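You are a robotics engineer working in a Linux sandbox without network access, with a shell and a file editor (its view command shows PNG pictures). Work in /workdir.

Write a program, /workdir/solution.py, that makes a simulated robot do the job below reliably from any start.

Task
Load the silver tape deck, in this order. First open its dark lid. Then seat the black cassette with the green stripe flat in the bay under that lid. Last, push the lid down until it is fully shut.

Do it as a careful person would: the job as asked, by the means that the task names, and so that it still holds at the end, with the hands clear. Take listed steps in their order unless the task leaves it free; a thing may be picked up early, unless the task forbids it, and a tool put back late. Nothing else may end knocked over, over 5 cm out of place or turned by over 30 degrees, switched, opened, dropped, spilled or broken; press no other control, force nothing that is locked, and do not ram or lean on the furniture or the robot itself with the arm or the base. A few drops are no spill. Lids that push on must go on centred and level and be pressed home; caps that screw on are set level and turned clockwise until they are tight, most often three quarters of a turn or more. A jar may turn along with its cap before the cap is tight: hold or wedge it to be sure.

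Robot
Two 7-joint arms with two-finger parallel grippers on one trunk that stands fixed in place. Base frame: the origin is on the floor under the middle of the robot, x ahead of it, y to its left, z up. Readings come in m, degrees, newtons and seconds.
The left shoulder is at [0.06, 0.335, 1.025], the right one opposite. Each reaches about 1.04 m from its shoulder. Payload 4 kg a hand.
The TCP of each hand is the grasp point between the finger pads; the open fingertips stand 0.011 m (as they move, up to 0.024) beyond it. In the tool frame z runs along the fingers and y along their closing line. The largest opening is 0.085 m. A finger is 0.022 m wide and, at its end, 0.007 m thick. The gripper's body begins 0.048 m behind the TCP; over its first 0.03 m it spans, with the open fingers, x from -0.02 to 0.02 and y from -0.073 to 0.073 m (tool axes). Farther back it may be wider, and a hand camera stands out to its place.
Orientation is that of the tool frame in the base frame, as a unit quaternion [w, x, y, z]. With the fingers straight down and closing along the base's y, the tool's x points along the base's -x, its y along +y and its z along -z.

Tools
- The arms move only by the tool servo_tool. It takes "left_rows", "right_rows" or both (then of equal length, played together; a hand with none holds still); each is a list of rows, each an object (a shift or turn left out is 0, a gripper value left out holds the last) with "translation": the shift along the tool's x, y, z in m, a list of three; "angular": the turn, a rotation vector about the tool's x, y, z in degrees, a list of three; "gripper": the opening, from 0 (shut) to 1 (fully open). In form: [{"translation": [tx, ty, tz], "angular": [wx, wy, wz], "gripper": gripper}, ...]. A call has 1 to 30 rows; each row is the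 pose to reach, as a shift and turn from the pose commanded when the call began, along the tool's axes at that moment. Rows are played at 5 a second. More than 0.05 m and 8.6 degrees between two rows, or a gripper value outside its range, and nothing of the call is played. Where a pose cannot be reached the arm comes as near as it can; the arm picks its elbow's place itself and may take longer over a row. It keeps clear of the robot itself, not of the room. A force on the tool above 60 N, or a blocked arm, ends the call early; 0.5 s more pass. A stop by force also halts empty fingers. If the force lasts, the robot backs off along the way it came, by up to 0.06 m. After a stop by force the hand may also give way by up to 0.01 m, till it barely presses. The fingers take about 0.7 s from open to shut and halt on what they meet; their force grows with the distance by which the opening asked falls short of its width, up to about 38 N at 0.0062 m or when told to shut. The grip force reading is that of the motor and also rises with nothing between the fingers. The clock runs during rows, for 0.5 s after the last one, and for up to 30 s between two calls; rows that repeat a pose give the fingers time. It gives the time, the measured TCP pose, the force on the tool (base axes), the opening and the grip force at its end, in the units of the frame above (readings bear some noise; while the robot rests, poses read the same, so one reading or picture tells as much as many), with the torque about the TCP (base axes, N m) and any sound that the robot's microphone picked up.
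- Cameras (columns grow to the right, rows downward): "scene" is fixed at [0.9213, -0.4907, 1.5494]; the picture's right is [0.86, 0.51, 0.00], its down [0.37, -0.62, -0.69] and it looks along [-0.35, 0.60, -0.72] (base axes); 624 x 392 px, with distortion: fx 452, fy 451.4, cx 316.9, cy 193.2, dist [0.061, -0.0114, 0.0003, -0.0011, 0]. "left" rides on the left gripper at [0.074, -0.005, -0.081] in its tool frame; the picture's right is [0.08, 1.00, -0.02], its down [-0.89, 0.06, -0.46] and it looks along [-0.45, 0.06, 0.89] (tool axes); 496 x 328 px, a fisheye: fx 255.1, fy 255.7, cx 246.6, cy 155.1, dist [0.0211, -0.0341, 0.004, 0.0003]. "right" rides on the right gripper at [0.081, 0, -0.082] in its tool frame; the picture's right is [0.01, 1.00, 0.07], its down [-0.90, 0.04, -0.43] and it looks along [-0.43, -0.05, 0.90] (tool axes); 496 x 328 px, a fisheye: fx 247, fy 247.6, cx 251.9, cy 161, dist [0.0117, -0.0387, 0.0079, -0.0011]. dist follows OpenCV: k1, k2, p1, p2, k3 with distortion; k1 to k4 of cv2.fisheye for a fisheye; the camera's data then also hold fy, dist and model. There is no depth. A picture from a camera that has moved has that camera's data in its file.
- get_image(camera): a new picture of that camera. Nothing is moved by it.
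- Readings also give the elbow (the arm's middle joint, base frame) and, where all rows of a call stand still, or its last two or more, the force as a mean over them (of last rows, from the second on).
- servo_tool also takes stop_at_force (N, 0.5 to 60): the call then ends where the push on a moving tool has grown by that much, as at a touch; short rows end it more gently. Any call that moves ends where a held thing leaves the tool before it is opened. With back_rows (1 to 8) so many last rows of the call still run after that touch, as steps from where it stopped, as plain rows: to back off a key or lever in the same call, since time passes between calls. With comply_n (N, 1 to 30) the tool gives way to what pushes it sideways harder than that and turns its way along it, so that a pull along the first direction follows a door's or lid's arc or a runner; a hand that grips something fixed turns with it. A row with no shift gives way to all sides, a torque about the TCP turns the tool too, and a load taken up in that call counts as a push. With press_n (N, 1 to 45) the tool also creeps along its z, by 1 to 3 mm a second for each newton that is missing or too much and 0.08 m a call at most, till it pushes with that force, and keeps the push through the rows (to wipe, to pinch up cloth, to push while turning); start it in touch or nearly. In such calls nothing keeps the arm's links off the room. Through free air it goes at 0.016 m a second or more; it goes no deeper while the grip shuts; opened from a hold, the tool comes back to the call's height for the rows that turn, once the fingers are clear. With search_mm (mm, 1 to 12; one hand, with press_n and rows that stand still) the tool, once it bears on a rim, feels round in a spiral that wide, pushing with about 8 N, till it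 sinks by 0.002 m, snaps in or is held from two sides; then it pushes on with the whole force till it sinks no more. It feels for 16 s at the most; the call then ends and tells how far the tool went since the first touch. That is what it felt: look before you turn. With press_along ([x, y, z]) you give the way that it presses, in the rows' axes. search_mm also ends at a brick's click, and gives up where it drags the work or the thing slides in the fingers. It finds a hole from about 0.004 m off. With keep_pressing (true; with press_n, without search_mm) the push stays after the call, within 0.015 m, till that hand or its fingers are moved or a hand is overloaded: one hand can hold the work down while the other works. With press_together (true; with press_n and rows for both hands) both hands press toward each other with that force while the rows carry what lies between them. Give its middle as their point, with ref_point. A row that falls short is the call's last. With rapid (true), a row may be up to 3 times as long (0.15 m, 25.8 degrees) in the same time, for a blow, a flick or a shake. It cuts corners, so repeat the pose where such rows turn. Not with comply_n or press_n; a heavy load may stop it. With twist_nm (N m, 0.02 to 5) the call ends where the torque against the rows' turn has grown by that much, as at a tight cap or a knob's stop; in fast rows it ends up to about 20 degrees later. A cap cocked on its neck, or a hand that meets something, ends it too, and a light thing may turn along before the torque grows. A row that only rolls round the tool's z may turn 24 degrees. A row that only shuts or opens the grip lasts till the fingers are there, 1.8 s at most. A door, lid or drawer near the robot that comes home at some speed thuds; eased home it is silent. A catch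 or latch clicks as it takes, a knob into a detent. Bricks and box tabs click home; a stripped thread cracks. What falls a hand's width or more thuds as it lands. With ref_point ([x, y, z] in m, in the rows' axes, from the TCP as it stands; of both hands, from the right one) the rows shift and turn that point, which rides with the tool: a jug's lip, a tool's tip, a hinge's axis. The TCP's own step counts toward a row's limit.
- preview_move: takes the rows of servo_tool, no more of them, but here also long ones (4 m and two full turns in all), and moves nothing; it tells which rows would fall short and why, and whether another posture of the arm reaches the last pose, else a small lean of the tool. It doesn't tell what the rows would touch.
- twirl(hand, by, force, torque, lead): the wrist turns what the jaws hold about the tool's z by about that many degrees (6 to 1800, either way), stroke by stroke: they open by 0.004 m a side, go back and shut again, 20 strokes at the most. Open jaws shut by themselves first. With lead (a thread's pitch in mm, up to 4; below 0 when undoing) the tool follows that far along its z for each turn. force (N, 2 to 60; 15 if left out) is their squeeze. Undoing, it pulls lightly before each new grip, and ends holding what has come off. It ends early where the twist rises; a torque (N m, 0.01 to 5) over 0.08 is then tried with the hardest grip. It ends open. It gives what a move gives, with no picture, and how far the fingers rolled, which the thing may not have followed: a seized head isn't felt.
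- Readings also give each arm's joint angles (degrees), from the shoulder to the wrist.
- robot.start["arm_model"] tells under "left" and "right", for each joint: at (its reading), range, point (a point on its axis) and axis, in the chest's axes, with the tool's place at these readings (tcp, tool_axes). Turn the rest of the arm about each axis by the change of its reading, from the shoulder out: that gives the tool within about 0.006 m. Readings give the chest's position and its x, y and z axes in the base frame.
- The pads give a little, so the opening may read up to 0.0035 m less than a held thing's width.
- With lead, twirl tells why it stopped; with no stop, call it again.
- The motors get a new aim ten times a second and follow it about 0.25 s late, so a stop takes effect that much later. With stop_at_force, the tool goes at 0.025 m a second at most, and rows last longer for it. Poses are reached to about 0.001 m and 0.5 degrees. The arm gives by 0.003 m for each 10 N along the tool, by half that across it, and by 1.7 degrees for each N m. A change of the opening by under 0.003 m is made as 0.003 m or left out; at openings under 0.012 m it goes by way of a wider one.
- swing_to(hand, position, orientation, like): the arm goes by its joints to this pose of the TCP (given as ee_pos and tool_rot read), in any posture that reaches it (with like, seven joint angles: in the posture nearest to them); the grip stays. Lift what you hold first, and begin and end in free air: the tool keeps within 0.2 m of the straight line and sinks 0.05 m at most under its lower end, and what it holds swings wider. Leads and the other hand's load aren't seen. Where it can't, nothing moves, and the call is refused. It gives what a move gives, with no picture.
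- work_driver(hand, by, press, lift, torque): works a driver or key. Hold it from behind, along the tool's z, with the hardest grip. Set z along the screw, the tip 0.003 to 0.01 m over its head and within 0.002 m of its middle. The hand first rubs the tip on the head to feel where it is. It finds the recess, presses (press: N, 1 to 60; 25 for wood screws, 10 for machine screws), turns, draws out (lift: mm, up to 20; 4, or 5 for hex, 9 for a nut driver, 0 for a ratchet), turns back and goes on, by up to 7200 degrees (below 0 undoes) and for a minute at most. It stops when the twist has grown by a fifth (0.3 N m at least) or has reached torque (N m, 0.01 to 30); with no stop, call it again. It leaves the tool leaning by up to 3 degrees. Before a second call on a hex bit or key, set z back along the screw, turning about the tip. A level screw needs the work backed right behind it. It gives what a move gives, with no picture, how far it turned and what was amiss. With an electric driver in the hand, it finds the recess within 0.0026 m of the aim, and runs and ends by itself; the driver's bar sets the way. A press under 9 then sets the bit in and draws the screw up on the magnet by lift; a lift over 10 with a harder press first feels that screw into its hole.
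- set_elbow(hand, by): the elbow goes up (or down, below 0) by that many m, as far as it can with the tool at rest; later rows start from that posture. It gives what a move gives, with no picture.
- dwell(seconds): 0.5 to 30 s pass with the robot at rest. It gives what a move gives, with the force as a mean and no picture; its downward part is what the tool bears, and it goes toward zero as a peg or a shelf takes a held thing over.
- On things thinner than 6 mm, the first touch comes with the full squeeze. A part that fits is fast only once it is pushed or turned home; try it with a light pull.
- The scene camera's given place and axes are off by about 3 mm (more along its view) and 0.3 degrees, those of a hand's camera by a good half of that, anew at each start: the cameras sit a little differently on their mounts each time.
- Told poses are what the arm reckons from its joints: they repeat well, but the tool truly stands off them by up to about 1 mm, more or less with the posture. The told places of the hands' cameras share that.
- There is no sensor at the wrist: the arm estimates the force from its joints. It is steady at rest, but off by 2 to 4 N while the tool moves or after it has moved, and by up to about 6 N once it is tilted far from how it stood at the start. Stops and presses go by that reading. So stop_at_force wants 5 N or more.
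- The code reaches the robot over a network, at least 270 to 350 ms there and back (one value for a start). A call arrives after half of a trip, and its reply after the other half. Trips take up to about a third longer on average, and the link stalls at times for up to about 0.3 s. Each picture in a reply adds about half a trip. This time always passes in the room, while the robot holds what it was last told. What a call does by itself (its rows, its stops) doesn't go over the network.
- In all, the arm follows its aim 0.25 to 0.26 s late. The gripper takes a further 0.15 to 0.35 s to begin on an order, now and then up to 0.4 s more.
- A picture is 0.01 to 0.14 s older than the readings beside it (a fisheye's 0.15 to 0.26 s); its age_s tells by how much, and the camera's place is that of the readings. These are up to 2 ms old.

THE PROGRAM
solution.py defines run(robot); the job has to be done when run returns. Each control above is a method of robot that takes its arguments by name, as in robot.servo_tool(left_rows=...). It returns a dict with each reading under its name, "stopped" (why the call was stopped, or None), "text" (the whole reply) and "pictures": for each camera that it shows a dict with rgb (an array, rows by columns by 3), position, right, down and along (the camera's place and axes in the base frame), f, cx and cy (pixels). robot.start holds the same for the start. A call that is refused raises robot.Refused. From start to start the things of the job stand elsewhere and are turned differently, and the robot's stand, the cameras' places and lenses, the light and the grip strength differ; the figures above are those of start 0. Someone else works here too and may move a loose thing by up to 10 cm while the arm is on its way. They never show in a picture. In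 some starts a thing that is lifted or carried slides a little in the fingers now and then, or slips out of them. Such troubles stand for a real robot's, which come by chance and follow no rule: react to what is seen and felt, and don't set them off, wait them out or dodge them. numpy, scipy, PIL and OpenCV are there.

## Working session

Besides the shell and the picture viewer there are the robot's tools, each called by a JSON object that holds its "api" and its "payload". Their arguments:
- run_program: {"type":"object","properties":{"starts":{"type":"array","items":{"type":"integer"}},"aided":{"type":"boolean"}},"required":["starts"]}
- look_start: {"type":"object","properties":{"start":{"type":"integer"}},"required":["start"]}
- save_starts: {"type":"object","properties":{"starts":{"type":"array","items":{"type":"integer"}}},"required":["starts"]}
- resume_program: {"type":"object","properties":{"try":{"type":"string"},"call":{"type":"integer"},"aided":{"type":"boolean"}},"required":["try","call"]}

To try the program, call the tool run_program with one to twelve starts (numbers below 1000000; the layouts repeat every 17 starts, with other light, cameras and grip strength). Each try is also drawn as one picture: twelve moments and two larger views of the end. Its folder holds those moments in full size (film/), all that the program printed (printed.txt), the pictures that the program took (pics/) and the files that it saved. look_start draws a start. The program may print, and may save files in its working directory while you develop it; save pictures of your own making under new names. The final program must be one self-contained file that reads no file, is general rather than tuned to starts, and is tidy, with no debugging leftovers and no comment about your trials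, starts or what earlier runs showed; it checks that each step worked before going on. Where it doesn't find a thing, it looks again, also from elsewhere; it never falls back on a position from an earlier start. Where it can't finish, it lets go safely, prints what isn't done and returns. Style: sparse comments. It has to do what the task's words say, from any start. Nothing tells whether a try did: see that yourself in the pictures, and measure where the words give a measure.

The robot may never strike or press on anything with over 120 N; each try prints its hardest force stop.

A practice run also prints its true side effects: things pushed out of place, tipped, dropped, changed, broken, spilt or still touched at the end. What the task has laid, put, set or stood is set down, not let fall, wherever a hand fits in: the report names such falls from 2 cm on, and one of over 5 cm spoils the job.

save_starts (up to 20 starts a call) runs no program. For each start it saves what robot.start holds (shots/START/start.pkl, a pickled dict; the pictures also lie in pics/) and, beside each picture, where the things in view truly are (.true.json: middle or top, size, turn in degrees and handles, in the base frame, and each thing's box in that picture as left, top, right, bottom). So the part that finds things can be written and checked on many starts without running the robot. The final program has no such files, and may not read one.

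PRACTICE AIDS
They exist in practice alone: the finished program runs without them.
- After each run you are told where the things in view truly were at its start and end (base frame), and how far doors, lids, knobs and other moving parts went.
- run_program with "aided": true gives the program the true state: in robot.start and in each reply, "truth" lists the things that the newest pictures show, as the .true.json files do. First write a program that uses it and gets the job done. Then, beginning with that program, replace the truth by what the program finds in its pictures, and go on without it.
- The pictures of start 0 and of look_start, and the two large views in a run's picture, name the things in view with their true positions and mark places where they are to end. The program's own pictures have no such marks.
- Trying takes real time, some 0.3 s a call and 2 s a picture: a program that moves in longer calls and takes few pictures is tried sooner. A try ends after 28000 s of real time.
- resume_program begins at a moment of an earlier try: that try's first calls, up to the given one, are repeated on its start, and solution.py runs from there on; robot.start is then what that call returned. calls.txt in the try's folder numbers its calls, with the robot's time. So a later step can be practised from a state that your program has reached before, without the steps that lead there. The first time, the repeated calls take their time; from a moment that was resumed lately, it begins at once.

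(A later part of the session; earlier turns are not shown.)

```bash
cd /workdir && ls -la . dev runs 2>/dev/null | head -80 && cat dev/p1_vision.py
```

```text
.:
total 44
drwxr-xr-x  8 agent agent 4096 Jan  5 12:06 .
drwxr-xr-x 22 root  root  4096 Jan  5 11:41 ..
drwxr-xr-x  2 agent agent 4096 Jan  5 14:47 dev
drwxr-xr-x  2 agent agent 4096 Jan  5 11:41 pics
drwxr-xr-x 13 agent agent 4096 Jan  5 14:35 runs
drwxr-xr-x 39 agent agent 4096 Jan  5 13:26 shots
-rw-r--r--  1 agent agent 8724 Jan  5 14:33 solution.py
drwxr-xr-x  3 agent agent 4096 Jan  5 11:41 start0
drwxr-xr-x  2 agent agent 4096 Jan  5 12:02 v

dev:
total 104
drwxr-xr-x 2 agent agent  4096 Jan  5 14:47 .
drwxr-xr-x 8 agent agent  4096 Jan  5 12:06 ..
-rw-r--r-- 1 agent agent  4350 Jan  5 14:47 ba.py
-rw-r--r-- 1 agent agent  4236 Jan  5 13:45 base.py
-rw-r--r-- 1 agent agent  1473 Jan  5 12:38 cam.py
-rw-r--r-- 1 agent agent  1628 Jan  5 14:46 dv.py
-rw-r--r-- 1 agent agent   965 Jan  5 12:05 e1.py
-rw-r--r-- 1 agent agent  1010 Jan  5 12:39 e2.py
-rw-r--r-- 1 agent agent  1435 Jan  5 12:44 e3.py
-rw-r--r-- 1 agent agent   352 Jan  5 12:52 e4.py
-rw-r--r-- 1 agent agent  3113 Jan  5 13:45 e5.py
-rw-r--r-- 1 agent agent  4488 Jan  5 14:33 e6.py
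-rw-r--r-- 1 agent agent  1588 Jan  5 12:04 kin.py
-rw-r--r-- 1 agent agent   732 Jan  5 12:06 mont.py
-rw-r--r-- 1 agent agent 16414 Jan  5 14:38 p1_vision.py
-rw-r--r-- 1 agent agent   791 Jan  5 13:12 reach.py
-rw-r--r-- 1 agent agent   879 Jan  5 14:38 t1.py
-rw-r--r-- 1 agent agent   648 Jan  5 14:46 t2.py
-rw-r--r-- 1 agent agent   408 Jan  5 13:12 tr.py

runs:
total 52
drwxr-xr-x 13 agent agent 4096 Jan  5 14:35 .
drwxr-xr-x  8 agent agent 4096 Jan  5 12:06 ..
drwxr-xr-x  4 agent agent 4096 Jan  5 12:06 002_start1
drwxr-xr-x  4 agent agent 4096 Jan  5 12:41 003_start1
drwxr-xr-x  4 agent agent 4096 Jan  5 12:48 004_start1
drwxr-xr-x  3 agent agent 4096 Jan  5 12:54 005_start1
drwxr-xr-x  4 agent agent 4096 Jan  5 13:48 007_start0
drwxr-xr-x  4 agent agent 4096 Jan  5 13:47 007_start15
drwxr-xr-x  4 agent agent 4096 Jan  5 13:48 007_start3
drwxr-xr-x  4 agent agent 4096 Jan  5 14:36 008_start2
drwxr-xr-x  4 agent agent 4096 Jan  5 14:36 008_start4
drwxr-xr-x  4 agent agent 4096 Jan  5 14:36 008_start5
drwxr-xr-x  4 agent agent 4096 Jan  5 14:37 008_start6
"""Load the tape deck: open its lid, seat the black cassette in the bay, push the lid shut.

Poses are 4x4 matrices in the base frame. The deck's frame lies in the middle of the lid's hinge,
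x toward the back, y to the left, z up. The cassette's frame lies in its middle and is parallel
to the deck's once it is seated.
"""
from itertools import product

import cv2
import numpy as np
from scipy.ndimage import map_coordinates
from scipy.spatial.transform import Rotation

UP = np.array([0.0, 0.0, 1.0])


def box(x0, x1, y0, y1, z0, z1):
    """Low and high corner in m, from sizes in mm."""
    return np.array([[x0, y0, z0], [x1, y1, z1]]) / 1000


FLOOR, FOOT = -0.0187, -0.0627
BODY = box(-168, 105, -80, 80, -62.7, -18.7)
WALLS = [box(1, 105, -80, 80, -18.7, 1), box(-93, 1, 67, 80, -18.7, 1), box(-93, 1, -80, -67, -18.7, 1)]
KEYS = [box(-153, -125, y - 15.5, y + 15.5, -18.7, -12.7) for y in (54, 18, -18, -54)]
BARS = [box(-86, -83, -55, 55, -18.7, -14.7), box(-73, -23, 52, 55, -18.7, -14.7),
        box(-73, -23, -55, -52, -18.7, -14.7)]
LID = box(-93, -2, -65, 65, -1.5, 1.5)
TAB = box(-107, -88, -19.5, 19.5, -1.5, 3.5)
CASSETTE = box(-32, 32, -50, 50, -6, 6)
LABEL = box(-13.7, 27.8, -45, 45, 6, 6)
STRIPE = box(-13.7, -5.3, -45, 45, 6, 6)
WINDOW = box(-5.3, 10.1, -30.2, 30.2, 6, 6)
HUBS, HUB_RADIUS = np.array([[0.0024, 0.0214, 0.006], [0.0024, -0.0214, 0.006]]), 0.0056


# ---------------------------------------------------------------- geometry

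def shift(x=0.0, y=0.0, z=0.0):
    pose = np.eye(4)
    pose[:3, 3] = x, y, z
    return pose


def turn(x=0.0, y=0.0, z=0.0):
    """Pose from a rotation vector in degrees."""
    pose = np.eye(4)
    pose[:3, :3] = cv2.Rodrigues(np.radians([float(x), float(y), float(z)]))[0]
    return pose


def rotvec(pose):
    return Rotation.from_matrix(pose[:3, :3]).as_rotvec(degrees=True)


def inv(pose):
    return np.linalg.inv(pose)


def apply(pose, points):
    return np.asarray(points) @ pose[:3, :3].T + pose[:3, 3]


def nudged(pose, step):
    return pose @ shift(*step[:3]) @ turn(*step[3:6])


def yaw_of(pose):
    return np.degrees(np.arctan2(-pose[0, 1], pose[1, 1]))


def tilt_of(pose):
    return np.degrees(np.arccos(np.clip(pose[2, 2], -1, 1)))


def unit(vectors):
    return vectors / (np.linalg.norm(vectors, axis=-1, keepdims=True) + 1e-12)


def corners(block):
    return np.array(list(product(*block.T)))


def tip_reach(opening):
    """How far the fingertips stand beyond the TCP; they swing on links."""
    return np.sqrt(0.0575 ** 2 - (opening / 2 - 0.0055) ** 2) - 0.033


def finger_blocks(opening):
    half, tip = opening * 500, tip_reach(opening) * 1000
    blocks = [box(-11, 11, half, half + 8, -20, tip), box(-14, 14, half, half + 16, -30, tip - 24),
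              box(-20, 20, half - 12, 73, -80, tip - 42)]
    return blocks + [np.sort(block * [1, -1, 1], axis=0) for block in blocks]


def ray_entry(eye, points, pose, block):
    """Where the rays from eye enter a block, as a fraction of the way to the points."""
    back = inv(pose)
    origin = apply(back, eye)
    ways = (block[:, None] - origin) / (apply(back, points) - origin + 1e-12)
    near, far = ways.min(0).max(1), ways.max(0).min(1)
    return np.where((near < far) & (far > 0), near, np.inf)


# ---------------------------------------------------------------- pictures

class View:
    """A picture with its camera. mount corrects the camera's told place; screens hide things."""

    def __init__(self, picture, mount=None, screens=()):
        self.picture = picture
        self.rgb = np.asarray(picture['rgb'], np.float32)
        self.grey = cv2.GaussianBlur(cv2.cvtColor(self.rgb, cv2.COLOR_RGB2GRAY), (0, 0), 0.6)
        self.told = shift(*picture['position'])
        axes = np.column_stack([picture['right'], picture['down'], picture['along']])
        self.told[:3, :3] = Rotation.from_matrix(axes).as_matrix()
        self.mount = np.zeros(6) if mount is None else mount
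        self.screens = list(screens)

    @property
    def eye(self):
        return apply(self.told, self.mount[:3])

    def project(self, points, mount=None):
        camera = nudged(self.told, self.mount if mount is None else mount)
        x, y, z = np.moveaxis(apply(inv(camera), points), -1, 0)
        data, k = self.picture, self.picture['dist']
        radius = np.hypot(x, y) + 1e-12
        angle = np.arctan2(radius, z)
        if data['model'] == 'fisheye':
            angle = np.minimum(angle, 1.4)
            scale = angle * np.polyval([k[3], k[2], k[1], k[0], 1], angle ** 2) / radius
            x, y = x * scale, y * scale
        else:
            scale = np.tan(np.minimum(angle, 0.9)) / radius
            x, y = x * scale, y * scale
            r2 = x * x + y * y
            scale = np.polyval([k[4], k[1], k[0], 1], r2)
            x, y = (x * scale + 2 * k[2] * x * y + k[3] * (r2 + 2 * x * x),
                    y * scale + k[2] * (r2 + 2 * y * y) + 2 * k[3] * x * y)
        return np.stack([data['f'] * x + data['cx'], data['fy'] * y + data['cy']], -1)

    def framed(self, pixels):
        return ((pixels > 3) & (pixels < np.array(self.grey.shape[::-1]) - 4)).all(-1)

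    def shows(self, points, screens=()):
        seen = self.framed(self.project(points))
        for pose, block in self.screens + list(screens):
            seen &= ray_entry(self.eye, points, pose, block) > 0.99
        return seen

    def colours(self, grid):
        """The picture laid onto a 2-D grid of points in space."""
        pixels = self.project(grid).astype(np.float32)
        return cv2.remap(self.rgb, pixels, None, cv2.INTER_LINEAR, borderMode=cv2.BORDER_REPLICATE)


def plane_grid(area, step):
    x, y = np.meshgrid(*(np.arange(low, high + step / 2, step) for low, high in area.T[:2]), indexing='ij')
    return np.stack([x, y, np.full_like(x, area[1, 2])], -1)


# An edge list has one row per sample: its place, the edge's direction, the way to its bright side.

def line_edge(start, end, bright, spacing=0.002, trim=0.0015):
    start, end = np.asarray(start, float), np.asarray(end, float)
    length = np.linalg.norm(end - start)
    along = (end - start) / length
    steps = np.linspace(trim, length - trim, max(int((length - 2 * trim) / spacing) + 1, 0))
    return np.array([[start + along * step, along, bright] for step in steps]).reshape(-1, 3, 3)


def moved_edges(pose, edges):
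    edges = edges @ pose[:3, :3].T
    edges[:, 0] += pose[:3, 3]
    return edges


def outline(block, eye):
    """Silhouette of a dark block, in the block's frame."""
    facing = np.array([eye < block[0], eye > block[1]])
    edges = [np.zeros((0, 3, 3))]
    for axis, i, j in product(range(3), (0, 1), (0, 1)):
        a, b = (axis + 1) % 3, (axis + 2) % 3
        if facing[i, a] != facing[j, b]:
            ends = block.copy()
            ends[:, a], ends[:, b] = block[i, a], block[j, b]
            outward = unit(np.cross(ends[1] - ends[0], ends[0] - eye))
            edges.append(line_edge(*ends, outward * np.sign(outward @ (ends[0] - block.mean(0)))))
    return np.concatenate(edges)


def dark_outlines(view, pose, dark, light):
    """Visible edges of dark parts against light ones; parts are (pose in the thing, block)."""
    eye = apply(inv(pose), view.eye)
    edges = np.concatenate([moved_edges(part, outline(block, apply(inv(part), eye))) for part, block in dark])
    beside = edges[:, 0] + 0.001 * edges[:, 2]
    keep = view.shows(apply(pose, beside), [(pose @ part, block) for part, block in light])
    for part, block in dark:
        keep &= np.isinf(ray_entry(eye, beside, part, block))
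    return edges[keep]


def lid_parts(angle):
    return [(turn(y=angle), LID), (turn(y=angle), TAB)]


def fixed_parts(blocks):
    return [(np.eye(4), block) for block in blocks]


def deck_shape(lid_shut):
    dark = fixed_parts(KEYS + BARS) + (lid_parts(0) if lid_shut else [])
    return lambda view, pose: dark_outlines(view, pose, dark, fixed_parts(WALLS))


def label_edges():
    def across(block, side, bright, span=None):
        y0, y1 = span or block[:, 1]
        return line_edge([block[side, 0], y0, 0.006], [block[side, 0], y1, 0.006], [bright, 0, 0], trim=0.002)

    def ends(block, bright, trim):
        return [line_edge([block[0, 0], y, 0.006], [block[1, 0], y, 0.006], [0, bright * np.sign(y), 0], 0.0015, trim)
                for y in block[:, 1]]

    edges = [across(LABEL, 0, 1), across(LABEL, 1, -1), across(WINDOW, 0, -1), across(WINDOW, 1, 1)]
    edges += [across(STRIPE, 1, 1, span) for span in zip(LABEL[:, 1], WINDOW[:, 1])]
    edges += ends(LABEL, -1, 0.002) + ends(WINDOW, 1, 0.004)
    for hub, angle in product(HUBS, range(0, 360, 20)):
        spoke, along = turn(z=angle)[:3, :2].T
        edges.append([[hub + HUB_RADIUS * spoke, along, -spoke]])
    return np.concatenate(edges)


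LABEL_EDGES = label_edges()


def label_shape(view, pose):
    return LABEL_EDGES[view.shows(apply(pose, LABEL_EDGES[:, 0]))]


def match_edges(view, pose, edges, reach):
    """For each sample the picture's nearest clear edge: (pixel, normal, distance or inf)."""
    edges = moved_edges(pose, edges)
    pixels = view.project(edges[:, 0])
    along = unit(view.project(edges[:, 0] + 1e-4 * edges[:, 1]) - pixels)
    normal = along[:, ::-1] * [1, -1]
    normal *= np.sign(((view.project(edges[:, 0] + 1e-4 * edges[:, 2]) - pixels) * normal).sum(1))[:, None]
    steps = np.arange(-reach - 1, reach + 1.01, 0.5)
    line = pixels[:, None] + steps[:, None] * normal[:, None]
    profile = np.mean([map_coordinates(view.grey, (line + side * along[:, None]).T[::-1], order=1, mode='nearest').T
                       for side in (-1, 0, 1)], 0)
    slope = profile[:, 2:] - profile[:, :-2]
    before, here, after = slope[:, :-2], slope[:, 1:-1], slope[:, 2:]
    peak = (here > before) & (here >= after) & (here > 2 + 0.02 * profile[:, 2:-2])
    merit = peak * here * np.exp(-(steps[2:-2] / reach) ** 2)
    best = np.arange(len(edges)), merit.argmax(1)
    bend = np.minimum(before[best] - 2 * here[best] + after[best], -1e-6)
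    offset = steps[2:-2][best[1]] + np.clip(0.25 * (before[best] - after[best]) / bend, -0.25, 0.25)
    return pixels + offset[:, None] * normal, normal, np.where(peak[best], offset, np.inf)


def support(view, pose, shape):
    """The share of a shape's visible edges that the picture bears out."""
    edges = shape(view, pose)
    if len(edges) < 40:
        return 0.0
    return float((np.abs(match_edges(view, pose, edges, 2)[2]) < 1.2).sum() / max(len(edges), 100))


def fit(views, pose, shape, freedom, reaches=(6, 4, 3, 2, 2), mount_freedom=None):
    """Fit a shape's pose to the pictures' edges; freedom is its doubt (m, degrees) along its own axes.

    With mount_freedom the mount that the views share is corrected as well.
    """
    mount = views[0].mount
    spread = np.r_[freedom, np.zeros(6) if mount_freedom is None else mount_freedom, 0.3]
    free = np.flatnonzero(spread)
    state = np.r_[np.zeros(6), mount, 0.0]

    def misses(state, found):
        at = nudged(pose, state)
        own = None if mount_freedom is None else state[6:12]
        return np.concatenate([((view.project(apply(at, points), own) - pixels) * normal).sum(1) + state[12]
                               for view, points, pixels, normal in found])

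    for reach in reaches:
        found = []
        for view in views:
            edges = shape(view, nudged(pose, state))
            if len(edges):
                pixels, normal, offset = match_edges(view, nudged(pose, state), edges, reach)
                hit = np.isfinite(offset)
                found.append((view, edges[hit, 0], pixels[hit], normal[hit]))
        if sum(len(item[1]) for item in found) < 20:
            break
        miss = misses(state, found)
        slopes = np.column_stack([misses(state + np.eye(13)[i] * spread[i] * 1e-3, found) - miss for i in free]) * 1e3
        step = np.zeros(len(free))
        for _ in range(6):
            weighted = slopes.T / (1 + ((miss + slopes @ step) / (0.25 * reach)) ** 2)
            step = -np.linalg.solve(weighted @ slopes + np.eye(len(free)), weighted @ miss + state[free] / spread[free])
        state[free] += step * spread[free]
        if mount_freedom is not None:
            mount[:] = state[6:12]
    pose = nudged(pose, state)
    return pose, [support(view, pose, shape) for view in views]


def edge_field(grey, floor):
    slope = np.dstack([cv2.Sobel(grey, cv2.CV_32F, *order) / 8 for order in ((1, 0), (0, 1))])
    return slope / (np.linalg.norm(slope, axis=2, keepdims=True) + floor)


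def search_plane(view, area, patches, yaws, count, step=0.002):
    """The best places for a flat pattern of (block, shade) patches on the level top of area."""
    fine = view.colours(plane_grid(area, step / 2))
    grey = cv2.GaussianBlur(cv2.cvtColor(fine, cv2.COLOR_RGB2GRAY), (0, 0), 1.4)[::2, ::2]
    grid = plane_grid(area, step / 2)[::2, ::2]
    field = edge_field(np.log(grey + 20), 0.06) * view.framed(view.project(grid))[..., None]
    spots = np.concatenate([corners(block) for block, _ in patches[1:]])
    middle = (spots.min(0) + spots.max(0)) / 2
    middle[2] = patches[1][0][1, 2]
    half = int(np.linalg.norm((spots - middle)[:, :2], axis=1).max() / step) + 4
    field = cv2.copyMakeBorder(field, half, half, half, half, cv2.BORDER_CONSTANT)
    sheet = plane_grid(box(-1, 1, -1, 1, 0, 0) * 1000 * half * step, step / 2)
    best, best_yaw = np.full(grey.shape, -1.0), np.zeros(grey.shape)
    for yaw in yaws:
        points = apply(shift(*middle) @ turn(z=-yaw), sheet)[..., :2]
        drawing = np.zeros(points.shape[:2], np.float32)
        for block, shade in patches:
            drawing[((points > block[0, :2]) & (points < block[1, :2])).all(-1)] = shade
        pattern = edge_field(cv2.GaussianBlur(drawing, (0, 0), 1.4)[::2, ::2], 0.1)
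        score = cv2.matchTemplate(field, pattern, cv2.TM_CCORR) / (pattern ** 2).sum()
        best_yaw[score > best] = yaw
        best = np.maximum(best, score)
    places = []
    for _ in range(count):
        i, j = np.unravel_index(best.argmax(), best.shape)
        places.append((best[i, j], shift(*grid[i, j]) @ turn(z=best_yaw[i, j]) @ shift(*-middle)))
        best[max(i - 8, 0):i + 9, max(j - 8, 0):j + 9] = -1
    return places


EVERYWHERE = box(-999, 999, -999, 999, 0, 0)
LEVEL = np.array([0.02, 0.02, 0.02, 0, 0, 5])
LOOSE = np.array([0.02, 0.02, 0.02, 8, 8, 8])
MOUNT_FREEDOM = np.array([0.002, 0.002, 0.004, 0.2, 0.2, 0.2])


def greenness(view, pose, block, pale):
    """How much greener a patch is than the pale points next to it."""
    inner = block + [[0.002, 0.002, 0], [-0.002, -0.002, 0]]
    shades = [np.log(np.median(view.colours(apply(pose, points)).reshape(-1, 3), 0) + 5)
              for points in (plane_grid(inner, 0.002), pale)]
    red, green, blue = shades[0] - shades[1]
    return green - max(red, blue)


def search_deck(view, areas, lid_shut):
    """The deck's pose in one picture, or None."""
    patches = [(EVERYWHERE, 1)] + [(key, 0.3 if key is KEYS[1] else 0) for key in KEYS]
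    places = [place for area in areas for place in search_plane(view, area, patches, range(-42, 43, 6), 3)]
    best, found = 0.5, None
    for _, pose in sorted(places, key=lambda place: -place[0])[:6]:
        pose, (share,) = fit([view], pose, deck_shape(lid_shut), LEVEL)
        pale = plane_grid(box(-120, -112, -60, 60, 0, -18.7), 0.004)
        if share > best and greenness(view, pose, KEYS[1], pale) > 0.05:
            best, found = share, pose
    return found


def is_green_striped(view, pose):
    pale = np.array([[[x, y, 0.006] for x in (-0.001, 0.003, 0.007) for y in (-0.04, -0.036, 0.036, 0.04)]])
    return greenness(view, pose, STRIPE, pale) > 0.03


def search_cassette(view, areas, freedom):
    """The pose of the black cassette with the green stripe in one picture, or None."""
    patches = [(EVERYWHERE, 0), (LABEL, 1), (STRIPE, 0.7), (WINDOW, 0.1)]
    patches += [(hub + box(-5, 5, -5, 5, 0, 0), 1) for hub in HUBS]
    places = [place for area in areas for place in search_plane(view, area, patches, range(0, 360, 8), 3)]
    best, found = 0.55, None
    for _, pose in sorted(places, key=lambda place: -place[0])[:6]:
        pose, (share,) = fit([view], pose, label_shape, freedom)
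        if share > best and is_green_striped(view, pose):
            best, found = share, pose
    return found
```

```bash
cd /workdir && cat dev/base.py dev/e6.py dev/kin.py dev/dv.py dev/t1.py dev/t2.py dev/mont.py dev/tr.py
```

```text
import pickle
import numpy as np
import cv2
from scipy.spatial.transform import Rotation as Rot, Slerp
np.set_printoptions(precision=4, suppress=True)

def rot(axis, deg):
    return Rot.from_euler(axis, deg, degrees=True).as_matrix()

def tool(pitch, roll=0, yaw=0):
    return rot('z', yaw) @ rot('y', -pitch) @ np.diag([-1., 1, -1]) @ rot('z', roll)

def quat(R):
    x, y, z, w = Rot.from_matrix(R).as_quat()
    return [float(w), float(x), float(y), float(z)]

def unquat(q):
    return Rot.from_quat([q[1], q[2], q[3], q[0]]).as_matrix()

class Arm:
    def __init__(self, robot, hand):
        self.robot, self.hand = robot, hand
        self.n = 0
        self.take(robot.start); self.sync()
    def take(self, r):
        h = self.hand
        self.r = r
        self.pos = np.array(r[h + '_ee_pos']); self.R = unquat(r[h + '_tool_rot'])
        self.force = np.array(r[h + '_force']); self.width = r[h + '_width']
        self.q = r.get(h + '_joint angles')
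        return r
    def sync(self):
        self.cp, self.cR = self.pos.copy(), self.R.copy()
    def say(self, tag=''):
        r = self.r
        print(tag, 't', r['t'], 'pos', self.pos, 'err', (self.pos - self.cp) * 1000, 'rerr', np.degrees(Rot.from_matrix(self.R @ self.cR.T).as_rotvec()).round(2), 'F', self.force, 'w', self.width, 'ff', r[self.hand + '_finger_force'], 'q', self.q, 'stop', r['stopped'], r.get('sound'))
    def path(self, poses, step=0.03, turn=7, hold=0, **kw):
        pts = []
        p0, R0 = self.cp, self.cR
        for ps in poses:
            p1 = p0 if ps[0] is None else np.array(ps[0], float)
            R1 = R0 if ps[1] is None else ps[1]
            g = ps[2] if len(ps) > 2 else None
            rv = Rot.from_matrix(R0.T @ R1).as_rotvec()
            n = int(max(1, np.ceil(np.linalg.norm(p1 - p0) / step), np.ceil(np.degrees(np.linalg.norm(rv)) / turn)))
            for k in range(1, n + 1):
                pts.append((p0 + (p1 - p0) * k / n, R0 @ Rot.from_rotvec(rv * k / n).as_matrix(), g))
            p0, R0 = p1, R1
        pts += [pts[-1]] * hold
        for i in range(0, len(pts), 30):
            rows = []
            for p, R, g in pts[i:i + 30]:
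                row = {'translation': (self.cR.T @ (p - self.cp)).tolist(), 'angular': np.degrees(Rot.from_matrix(self.cR.T @ R).as_rotvec()).tolist()}
                if g is not None: row['gripper'] = float(np.clip(g / 0.085, 0, 1))
                rows.append(row)
            r = self.take(self.robot.servo_tool(**{self.hand + '_rows': rows}, **kw))
            self.cp, self.cR = p, R
            for k in r:
                if not k.startswith(('left_','right_','chest')) and k not in ('stopped','text','t','truth','pictures') and 'joints allow' not in k: print('   NOTE',k,':',r[k])
            if r['stopped'] or 'out of reach' in r['text']:
                self.say('STOP'); self.sync()
                break
        return r
    def go(self, p=None, R=None, g=None, **kw):
        return self.path([(p, R, g)], **kw)
    def swing(self, p, R, like=None):
        kw = {} if like is None else {'like': list(map(float, like))}
        self.take(self.robot.swing_to(hand=self.hand, position=list(map(float, p)), orientation=quat(R), **kw))
        self.cp, self.cR = np.array(p, float), R
    def pic(self, name, cam=None):
        cam = cam or self.hand
        r = self.robot.get_image(camera=cam)
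        pickle.dump(r, open(f'{name}.pkl', 'wb'))
        return r['pictures'][cam]

def truth(robot):
    t = robot.start['truth']
    if isinstance(t, dict):
        t = t.get('things', None) or [x for v in t.values() for x in (v['things'] if isinstance(v, dict) else v)]
    return t

def ext(w):
    return 0.011 + np.sqrt(0.0575 ** 2 - (w / 2 - 0.0055) ** 2) - 0.044

def deck_truth(th):
    lid = [t for t in th if t['name'] == 'tape deck lid'][0]
    piv = np.array(lid['pivot']); yaw = np.degrees(np.arctan2(-lid['axis'][0], lid['axis'][1]))
    return piv, yaw

def tr(robot, cam='scene'):
    r = robot.get_image(camera=cam)
    for t in r['truth']:
        if t['name'] == 'tape deck lid': print('   LID', t['now'], t['pivot'])
        if t['name'] == 'cassette tape': print('   CAS', t['centre'], t['yaw'], t['tilt'], t['foot_top_z'])
    return r
def run(robot):
    th = truth(robot)
    pickle.dump(robot.start, open('start.pkl', 'wb'))
    piv, yaw = deck_truth(th)
    D = rot('z', yaw)
    P = lambda u, v, w: piv + D @ np.array([u, v, w])
    l = Arm(robot, 'left'); l.go([0.36, 0.42, 1.16], step=0.045)
    a = Arm(robot, 'right')
    a.go(P(-0.19, 0, 0.09), tool(18, 0, yaw), step=0.04, turn=8, hold=1); a.pic('v0')
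    a.go(P(-0.15, -0.02, 0.08), tool(30, 90, yaw), step=0.04, turn=8, hold=1); a.pic('v1')
    R = tool(42, 180, yaw)
    a.go(P(-0.16, 0, 0.06), tool(50, 180, yaw), turn=8, hold=1); a.pic('v2')
    off = np.array([0.006, 0, ext(0.038) - 0.0035])
    G = lambda ang: piv + D @ rot('y', ang) @ np.array([-0.1025, 0, 0.001]) - R @ off
    a.go(G(0) - R[:, 2] * 0.02, R, 0.085, hold=1); a.pic('v3')
    a.go(G(0), R, 0.05, step=0.005)
    a.go(g=0.03); a.say()
    a.path([(G(x), R) for x in [2, 4, 6, 8, 12, 18, 24, 30, 36, 42, 48]]); a.say(48)
    a.go(g=0.05)
    back = G(48) - R[:, 2] * 0.025
    R1 = tool(50, 180, yaw)
    off1 = np.array([0.011, 0, ext(0.05)])
    G1 = lambda ang: piv + D @ rot('y', ang) @ np.array([-0.075, 0, -0.0015]) - R1 @ off1
    a.path([(back, R), (G1(38) + D @ [-0.035, 0, 0.02], R1), (G1(38), R1)] + [(G1(x), R1) for x in (45, 53, 61, 69, 77, 85, 92, 97)], step=0.015)
    a.path([(P(-0.14, 0, 0.08), tool(40, 180, yaw), 0.085), (P(-0.13, -0.02, 0.07), tool(30, 90, yaw))], turn=8, hold=1); a.pic('o1')
    cas = max([t for t in th if t['name'] == 'cassette tape'], key=lambda t: t['centre'][1])
    c = np.array(cas['centre'])
    def look(name):
        a.pic(name)
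        th = pickle.load(open(name + '.pkl', 'rb'))['truth']
        return min([t for t in th if t['name'] == 'cassette tape'] or [cas], key=lambda t: np.linalg.norm(t['centre'] - c))
    cur = 90
    for k in range(3):
        roll = (-cas['yaw'] + 10) % 360 - 10; fr = 90
        if roll > 300: roll -= 180; fr = 270
        R = tool(0, roll)
        a.path([(c + [0, 0, 0.11], tool(10, (roll + cur) / 2)), (c + [0, 0, 0.08], R)], turn=8, hold=1); look(f'c0_{k}')
        cur = roll
        a.go(c + [0, 0, 0.035], R, hold=1); cas = look(f'c1_{k}')
        moved = np.array(cas['centre']) - c
        c = np.array(cas['centre'])
        if np.linalg.norm(moved) < 0.002: break
        print('MOVED', moved, cas)
    a.go(c + [0, 0, 0.013], R, 0.076)
    a.go(c + [0, 0, -0.006 + ext(0.076) - 0.002], R, step=0.002, hold=2); a.say('touch'); print(cas['foot_top_z'], a.pos[2] - ext(a.width))
    table = a.pos[2] - ext(a.width)
    a.go([c[0], c[1], table + 0.004 + ext(0.064)], R, hold=1)
    a.go(g=0.0); a.say('grip'); a.pic('g0')
    held = a.R.T @ (np.array([c[0], c[1], table + 0.006]) - a.pos); held[1] = 0
    a.go(c + [0, 0, 0.05]); a.say('lift')
    pitch = 31
    C = D @ rot('y', -pitch); R2 = tool(pitch, fr, yaw)
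    goal = P(-0.0805, 0, -0.0187 + 0.003) + C @ [0.032, 0, 0.006] - R2 @ held
    for leg in [[(c + [0, 0, 0.09], R)], [(P(-0.26, 0.05, 0.05), tool(10, (roll + fr) / 2)), (P(-0.24, 0, 0.05), tool(20, fr, yaw))], [(goal + [-0.06, 0, 0.025], R2), (goal + [-0.005, 0, 0.015], R2)]]:
        r = a.path(leg, turn=8, hold=1)
        if r['stopped'] or a.width < 0.05:
            print('SLIP'); a.pic('s0'); tr(robot); return
    a.say('hover'); a.pic('h0'); tr(robot)
    a.go(goal + [0, 0, 0.005], step=0.005, hold=1); a.pic('h1')
    a.go(goal, step=0.002, hold=2); a.say('down')
    a.go(g=0.072, hold=2)
    a.go(goal - R2[:, 2] * 0.04, g=0.085, hold=1); a.pic('h3'); tr(robot)
    print('bay', P(-0.049, 0, -0.0127), yaw - 90)
    R3 = tool(50, 180, yaw)
    a.path([(P(-0.14, 0, 0.08), R2), (P(-0.13, 0, 0.06), tool(45, 180, yaw))], turn=8, hold=1); a.pic('h4')
    off3 = np.array([-0.011, 0, ext(0) - 0.012])
    R3 = tool(55, 180, yaw)
    H = lambda ang: piv + D @ rot('y', ang) @ np.array([-0.107, 0, 0.004]) - R3 @ off3
    a.path([(P(-0.09, 0, 0.15), R3, 0.0), (H(105) + [0, 0, 0.025], R3), (H(105), R3)], turn=8, step=0.02); a.say('hook')
    a.path([(H(x), R3) for x in (100, 93, 86, 78, 70, 62, 54, 46, 38)], hold=1); a.say('pull'); tr(robot)
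    R4 = tool(40, 180, yaw)
    off4 = np.array([-0.011, 0, ext(0)])
    K = lambda ang: piv + D @ rot('y', ang) @ np.array([-0.097, 0, 0.004]) - R4 @ off4
    a.path([(K(x), R4) for x in (40, 30, 22, 15, 10, 6, 4)], hold=2); a.say('4'); tr(robot, 'right')
    for x in (2, 0, -2):
        a.go(K(x), step=0.002, hold=2); a.say(x); tr(robot, 'right')
    a.go(P(-0.16, 0, 0.06), tool(50, 180, yaw), 0.085, hold=1); a.pic('z0')
import numpy as np, pickle
from scipy.spatial.transform import Rotation as Rot
from scipy.optimize import least_squares
def fk(m,q,chest=np.array([0,0,1.025]),allp=False):
    R=np.eye(3);t=np.zeros(3);pts=[]
    for a,p,ax,qq in zip(m['at'],m['point'],m['axis'],q):
        p=np.array(p);ax=np.array(ax);ax=ax/np.linalg.norm(ax)
        pts.append(R@p+t+chest)
        Rj=Rot.from_rotvec(ax*np.radians(qq-a)).as_matrix()
        t=t+R@(p-Rj@p);R=R@Rj
    P=R@np.array(m['tcp'])+t+chest; RR=R@np.array(m['tool_axes']).T
    return (P,RR,pts) if allp else (P,RR)
def ik(m,P,R,q0):
    lo,hi=np.array(m['range']).T
    def f(q):
        p,r=fk(m,q)
        return np.r_[(p-P)*1000,Rot.from_matrix(r@R.T).as_rotvec()*300,(q-q0)*0.002]
    s=least_squares(f,np.clip(q0,lo+1,hi-1),bounds=(lo,hi))
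    return s.x,np.linalg.norm(s.fun[:6])
def tool(pitch,roll=0,yaw=0):
    R0=np.diag([-1.,1,-1])
    return Rot.from_euler('z',yaw,degrees=True).as_matrix()@Rot.from_euler('y',-pitch,degrees=True).as_matrix()@R0@Rot.from_euler('z',roll,degrees=True).as_matrix()
if __name__=='__main__':
    s=pickle.load(open('shots/0/start.pkl','rb'))
    np.set_printoptions(precision=1,suppress=True)
    for h in ['right','left']:
        m=s['arm_model'][h]
        for pitch in [0,15,25,30,35,45,60,75]:
            for roll in [0,90,180]:
                q0=np.array(m['at']); 
                if h=='right': q0[6]=q0[6]-roll
                else: q0[6]=(q0[6]+roll+180)%360-180
                q,e=ik(m,np.array([0.897,-0.084,0.86]),tool(pitch,roll),q0)
                print(h,pitch,roll,q,round(e,1))
import sys,pickle,glob,time,os
from p1_vision import *
np.set_printoptions(precision=1,suppress=True,linewidth=200)
from tr import layout
def unq(q): return Rotation.from_quat([q[1],q[2],q[3],q[0]]).as_matrix()
def startof(run): return int(run.split('start')[-1])
def load(run,name,mount,opening=0.085):
    r=pickle.load(open(f'{run}/{name}.pkl','rb')); pic=list(r['pictures'].values())[0]
    f=f'{run}/start.pkl'
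    s=pickle.load(open(f if os.path.exists(f) else f'/workdir/shots/{startof(run)}/start.pkl','rb'))
    T0=shift(*s['right_ee_pos']);T0[:3,:3]=unq(s['right_tool_rot'])
    v=View(pic,mount); v.tool=v.told@inv(View(s['pictures']['right']).told)@T0
    v.screens=[(v.tool,b) for b in finger_blocks(opening)]
    v.truth=r.get('truth')
    return v
def draw(v,items,k=2):
    im=cv2.resize(np.ascontiguousarray(v.picture['rgb'][:,:,::-1]),None,fx=k,fy=k,interpolation=cv2.INTER_CUBIC)
    im=(255*(im/255.)**0.7).astype(np.uint8)
    for pose,shape in items:
        e=shape(v,pose)
        if not len(e): continue
        off=match_edges(v,pose,e,2)[2]
        for p,o in zip(v.project(apply(pose,e[:,0])),off):
            cv2.circle(im,tuple(np.round(((p+.5)*k-.5)*16).astype(int).tolist()),16,(0,255,0) if abs(o)<.6 else (0,255,255) if abs(o)<1.2 else (0,0,255),-1,cv2.LINE_AA,4)
    return im
def sheet(ims,cols):
    H=max(i.shape[0] for i in ims);W=max(i.shape[1] for i in ims)
    ims=[cv2.copyMakeBorder(i,0,H-i.shape[0],0,W-i.shape[1],0) for i in ims]
    while len(ims)%cols: ims.append(ims[0]*0)
    cv2.imwrite('/workdir/v/z.png',np.vstack([np.hstack(ims[i:i+cols]) for i in range(0,len(ims),cols)]))
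import sys,pickle,glob,time
from p1_vision import *
from tr import layout
np.set_printoptions(precision=1,suppress=True,linewidth=200)
for i in sorted(int(x.split('/')[-1]) for x in glob.glob('/workdir/shots/*')):
    s=pickle.load(open(f'/workdir/shots/{i}/start.pkl','rb'))
    piv,yaw,lid,cas,_=layout(i)
    v=View(s['pictures']['scene']); t=time.time()
    d=search_deck(v,[box(450,1050,-550,550,0,z) for z in (770,850,930)],True)
    if d is None: print(i,'NO DECK'); continue
    t1=time.time()-t
    c=search_cassette(v,[box(400,1000,-550,550,0,(d[2,3]+FOOT+.012)*1000)],LEVEL*[1,1,.2,1,1,1])
    print(i,(d[:3,3]-piv)*1000,round(yaw_of(d)-yaw,1),round(support(v,d,deck_shape(True)),2),'|',*(['NONE'] if c is None else [(c[:3,3]-cas['centre'])*1000,round((yaw_of(c)-cas['yaw']-90+180)%360-180,1),round(support(v,c,label_shape),2)]),round(t1,1),round(time.time()-t-t1,1))
from dv import *
ims=[]
for run in sorted(glob.glob('/workdir/runs/00[78]*')):
    piv,yaw,lid,cas,_=layout(startof(run))
    m=np.zeros(6); vs=[load(run,n,m,0.06 if n=='v3' and '007' in run else 0.085) for n in('v0','v1','v2','v3')]
    T=shift(*piv)@turn(z=yaw)
    print(run[-11:],*[(fit([v],T,deck_shape(True),LEVEL,(10,6,4,3,2,2))[0][:3,3]-piv)*1000 for v in vs])
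    d,s=fit(vs,T,deck_shape(True),LEVEL,(10,6,4,3,2,2,2),MOUNT_FREEDOM)
    print('    ',(d[:3,3]-piv)*1000,round(yaw_of(d)-yaw,1),np.round(s,2)*100,m[:3]*1000,m[3:])
    if startof(run) in(2,6): ims+=[draw(v,[(d,deck_shape(True))])[20:560,220:780] for v in vs[:3]]
sheet(ims,3)
import sys,pickle,cv2,numpy as np
def load(f):
    if f.endswith('.pkl'):
        r=pickle.load(open(f,'rb')); p=list(r['pictures'].values())[0] if 'pictures' in r else r
        return np.ascontiguousarray(p['rgb'][:,:,::-1])
    return cv2.imread(f)
if __name__=='__main__':
    cols=int(sys.argv[1]); W=int(sys.argv[2]); H=W*328//496
    ims=[]
    for f in sys.argv[3:]:
        im=cv2.resize(load(f),(W,H),interpolation=cv2.INTER_CUBIC if W>496 else cv2.INTER_AREA)
        cv2.putText(im,f.replace('runs/','').replace('pics/',''),(5,15),0,.45,(0,255,255),1); ims.append(im)
    while len(ims)%cols: ims.append(ims[0]*0)
    cv2.imwrite('/workdir/v/z.png',np.vstack([np.hstack(ims[i:i+cols]) for i in range(0,len(ims),cols)]))
import json,numpy as np
def layout(i):
    th=[]
    for c in ['scene','left','right']: th+=json.load(open(f'/workdir/shots/{i}/pics/000_{c}.true.json'))['things']
    lid=[t for t in th if t['name']=='tape deck lid'][0]
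    cas=max([t for t in th if t['name']=='cassette tape'],key=lambda t:t['centre'][1])
    return np.array(lid['pivot']),np.degrees(np.arctan2(-lid['axis'][0],lid['axis'][1])),lid,cas,th
```

View /workdir/start0/pics/000_scene.png

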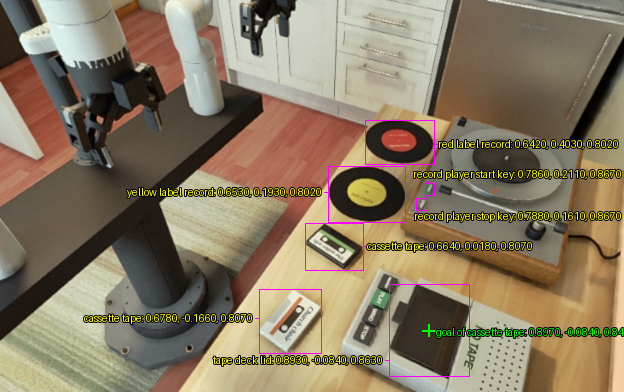

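```bash
cd /workdir && ls runs/008_start6 && python3 dev/mont.py 3 496 runs/008_start6/{v0,v1,v2,v3,o1,c0_0,c1_0,g0,h0,h3,h4,z0}.pkl
```

```text
c0_0.pkl
c1_0.pkl
calls.txt
film
film.png
g0.pkl
h0.pkl
h1.pkl
h3.pkl
h4.pkl
o1.pkl
pics
printed.txt
solution.py
start.pkl
v0.pkl
v1.pkl
v2.pkl
v3.pkl
z0.pkl
```

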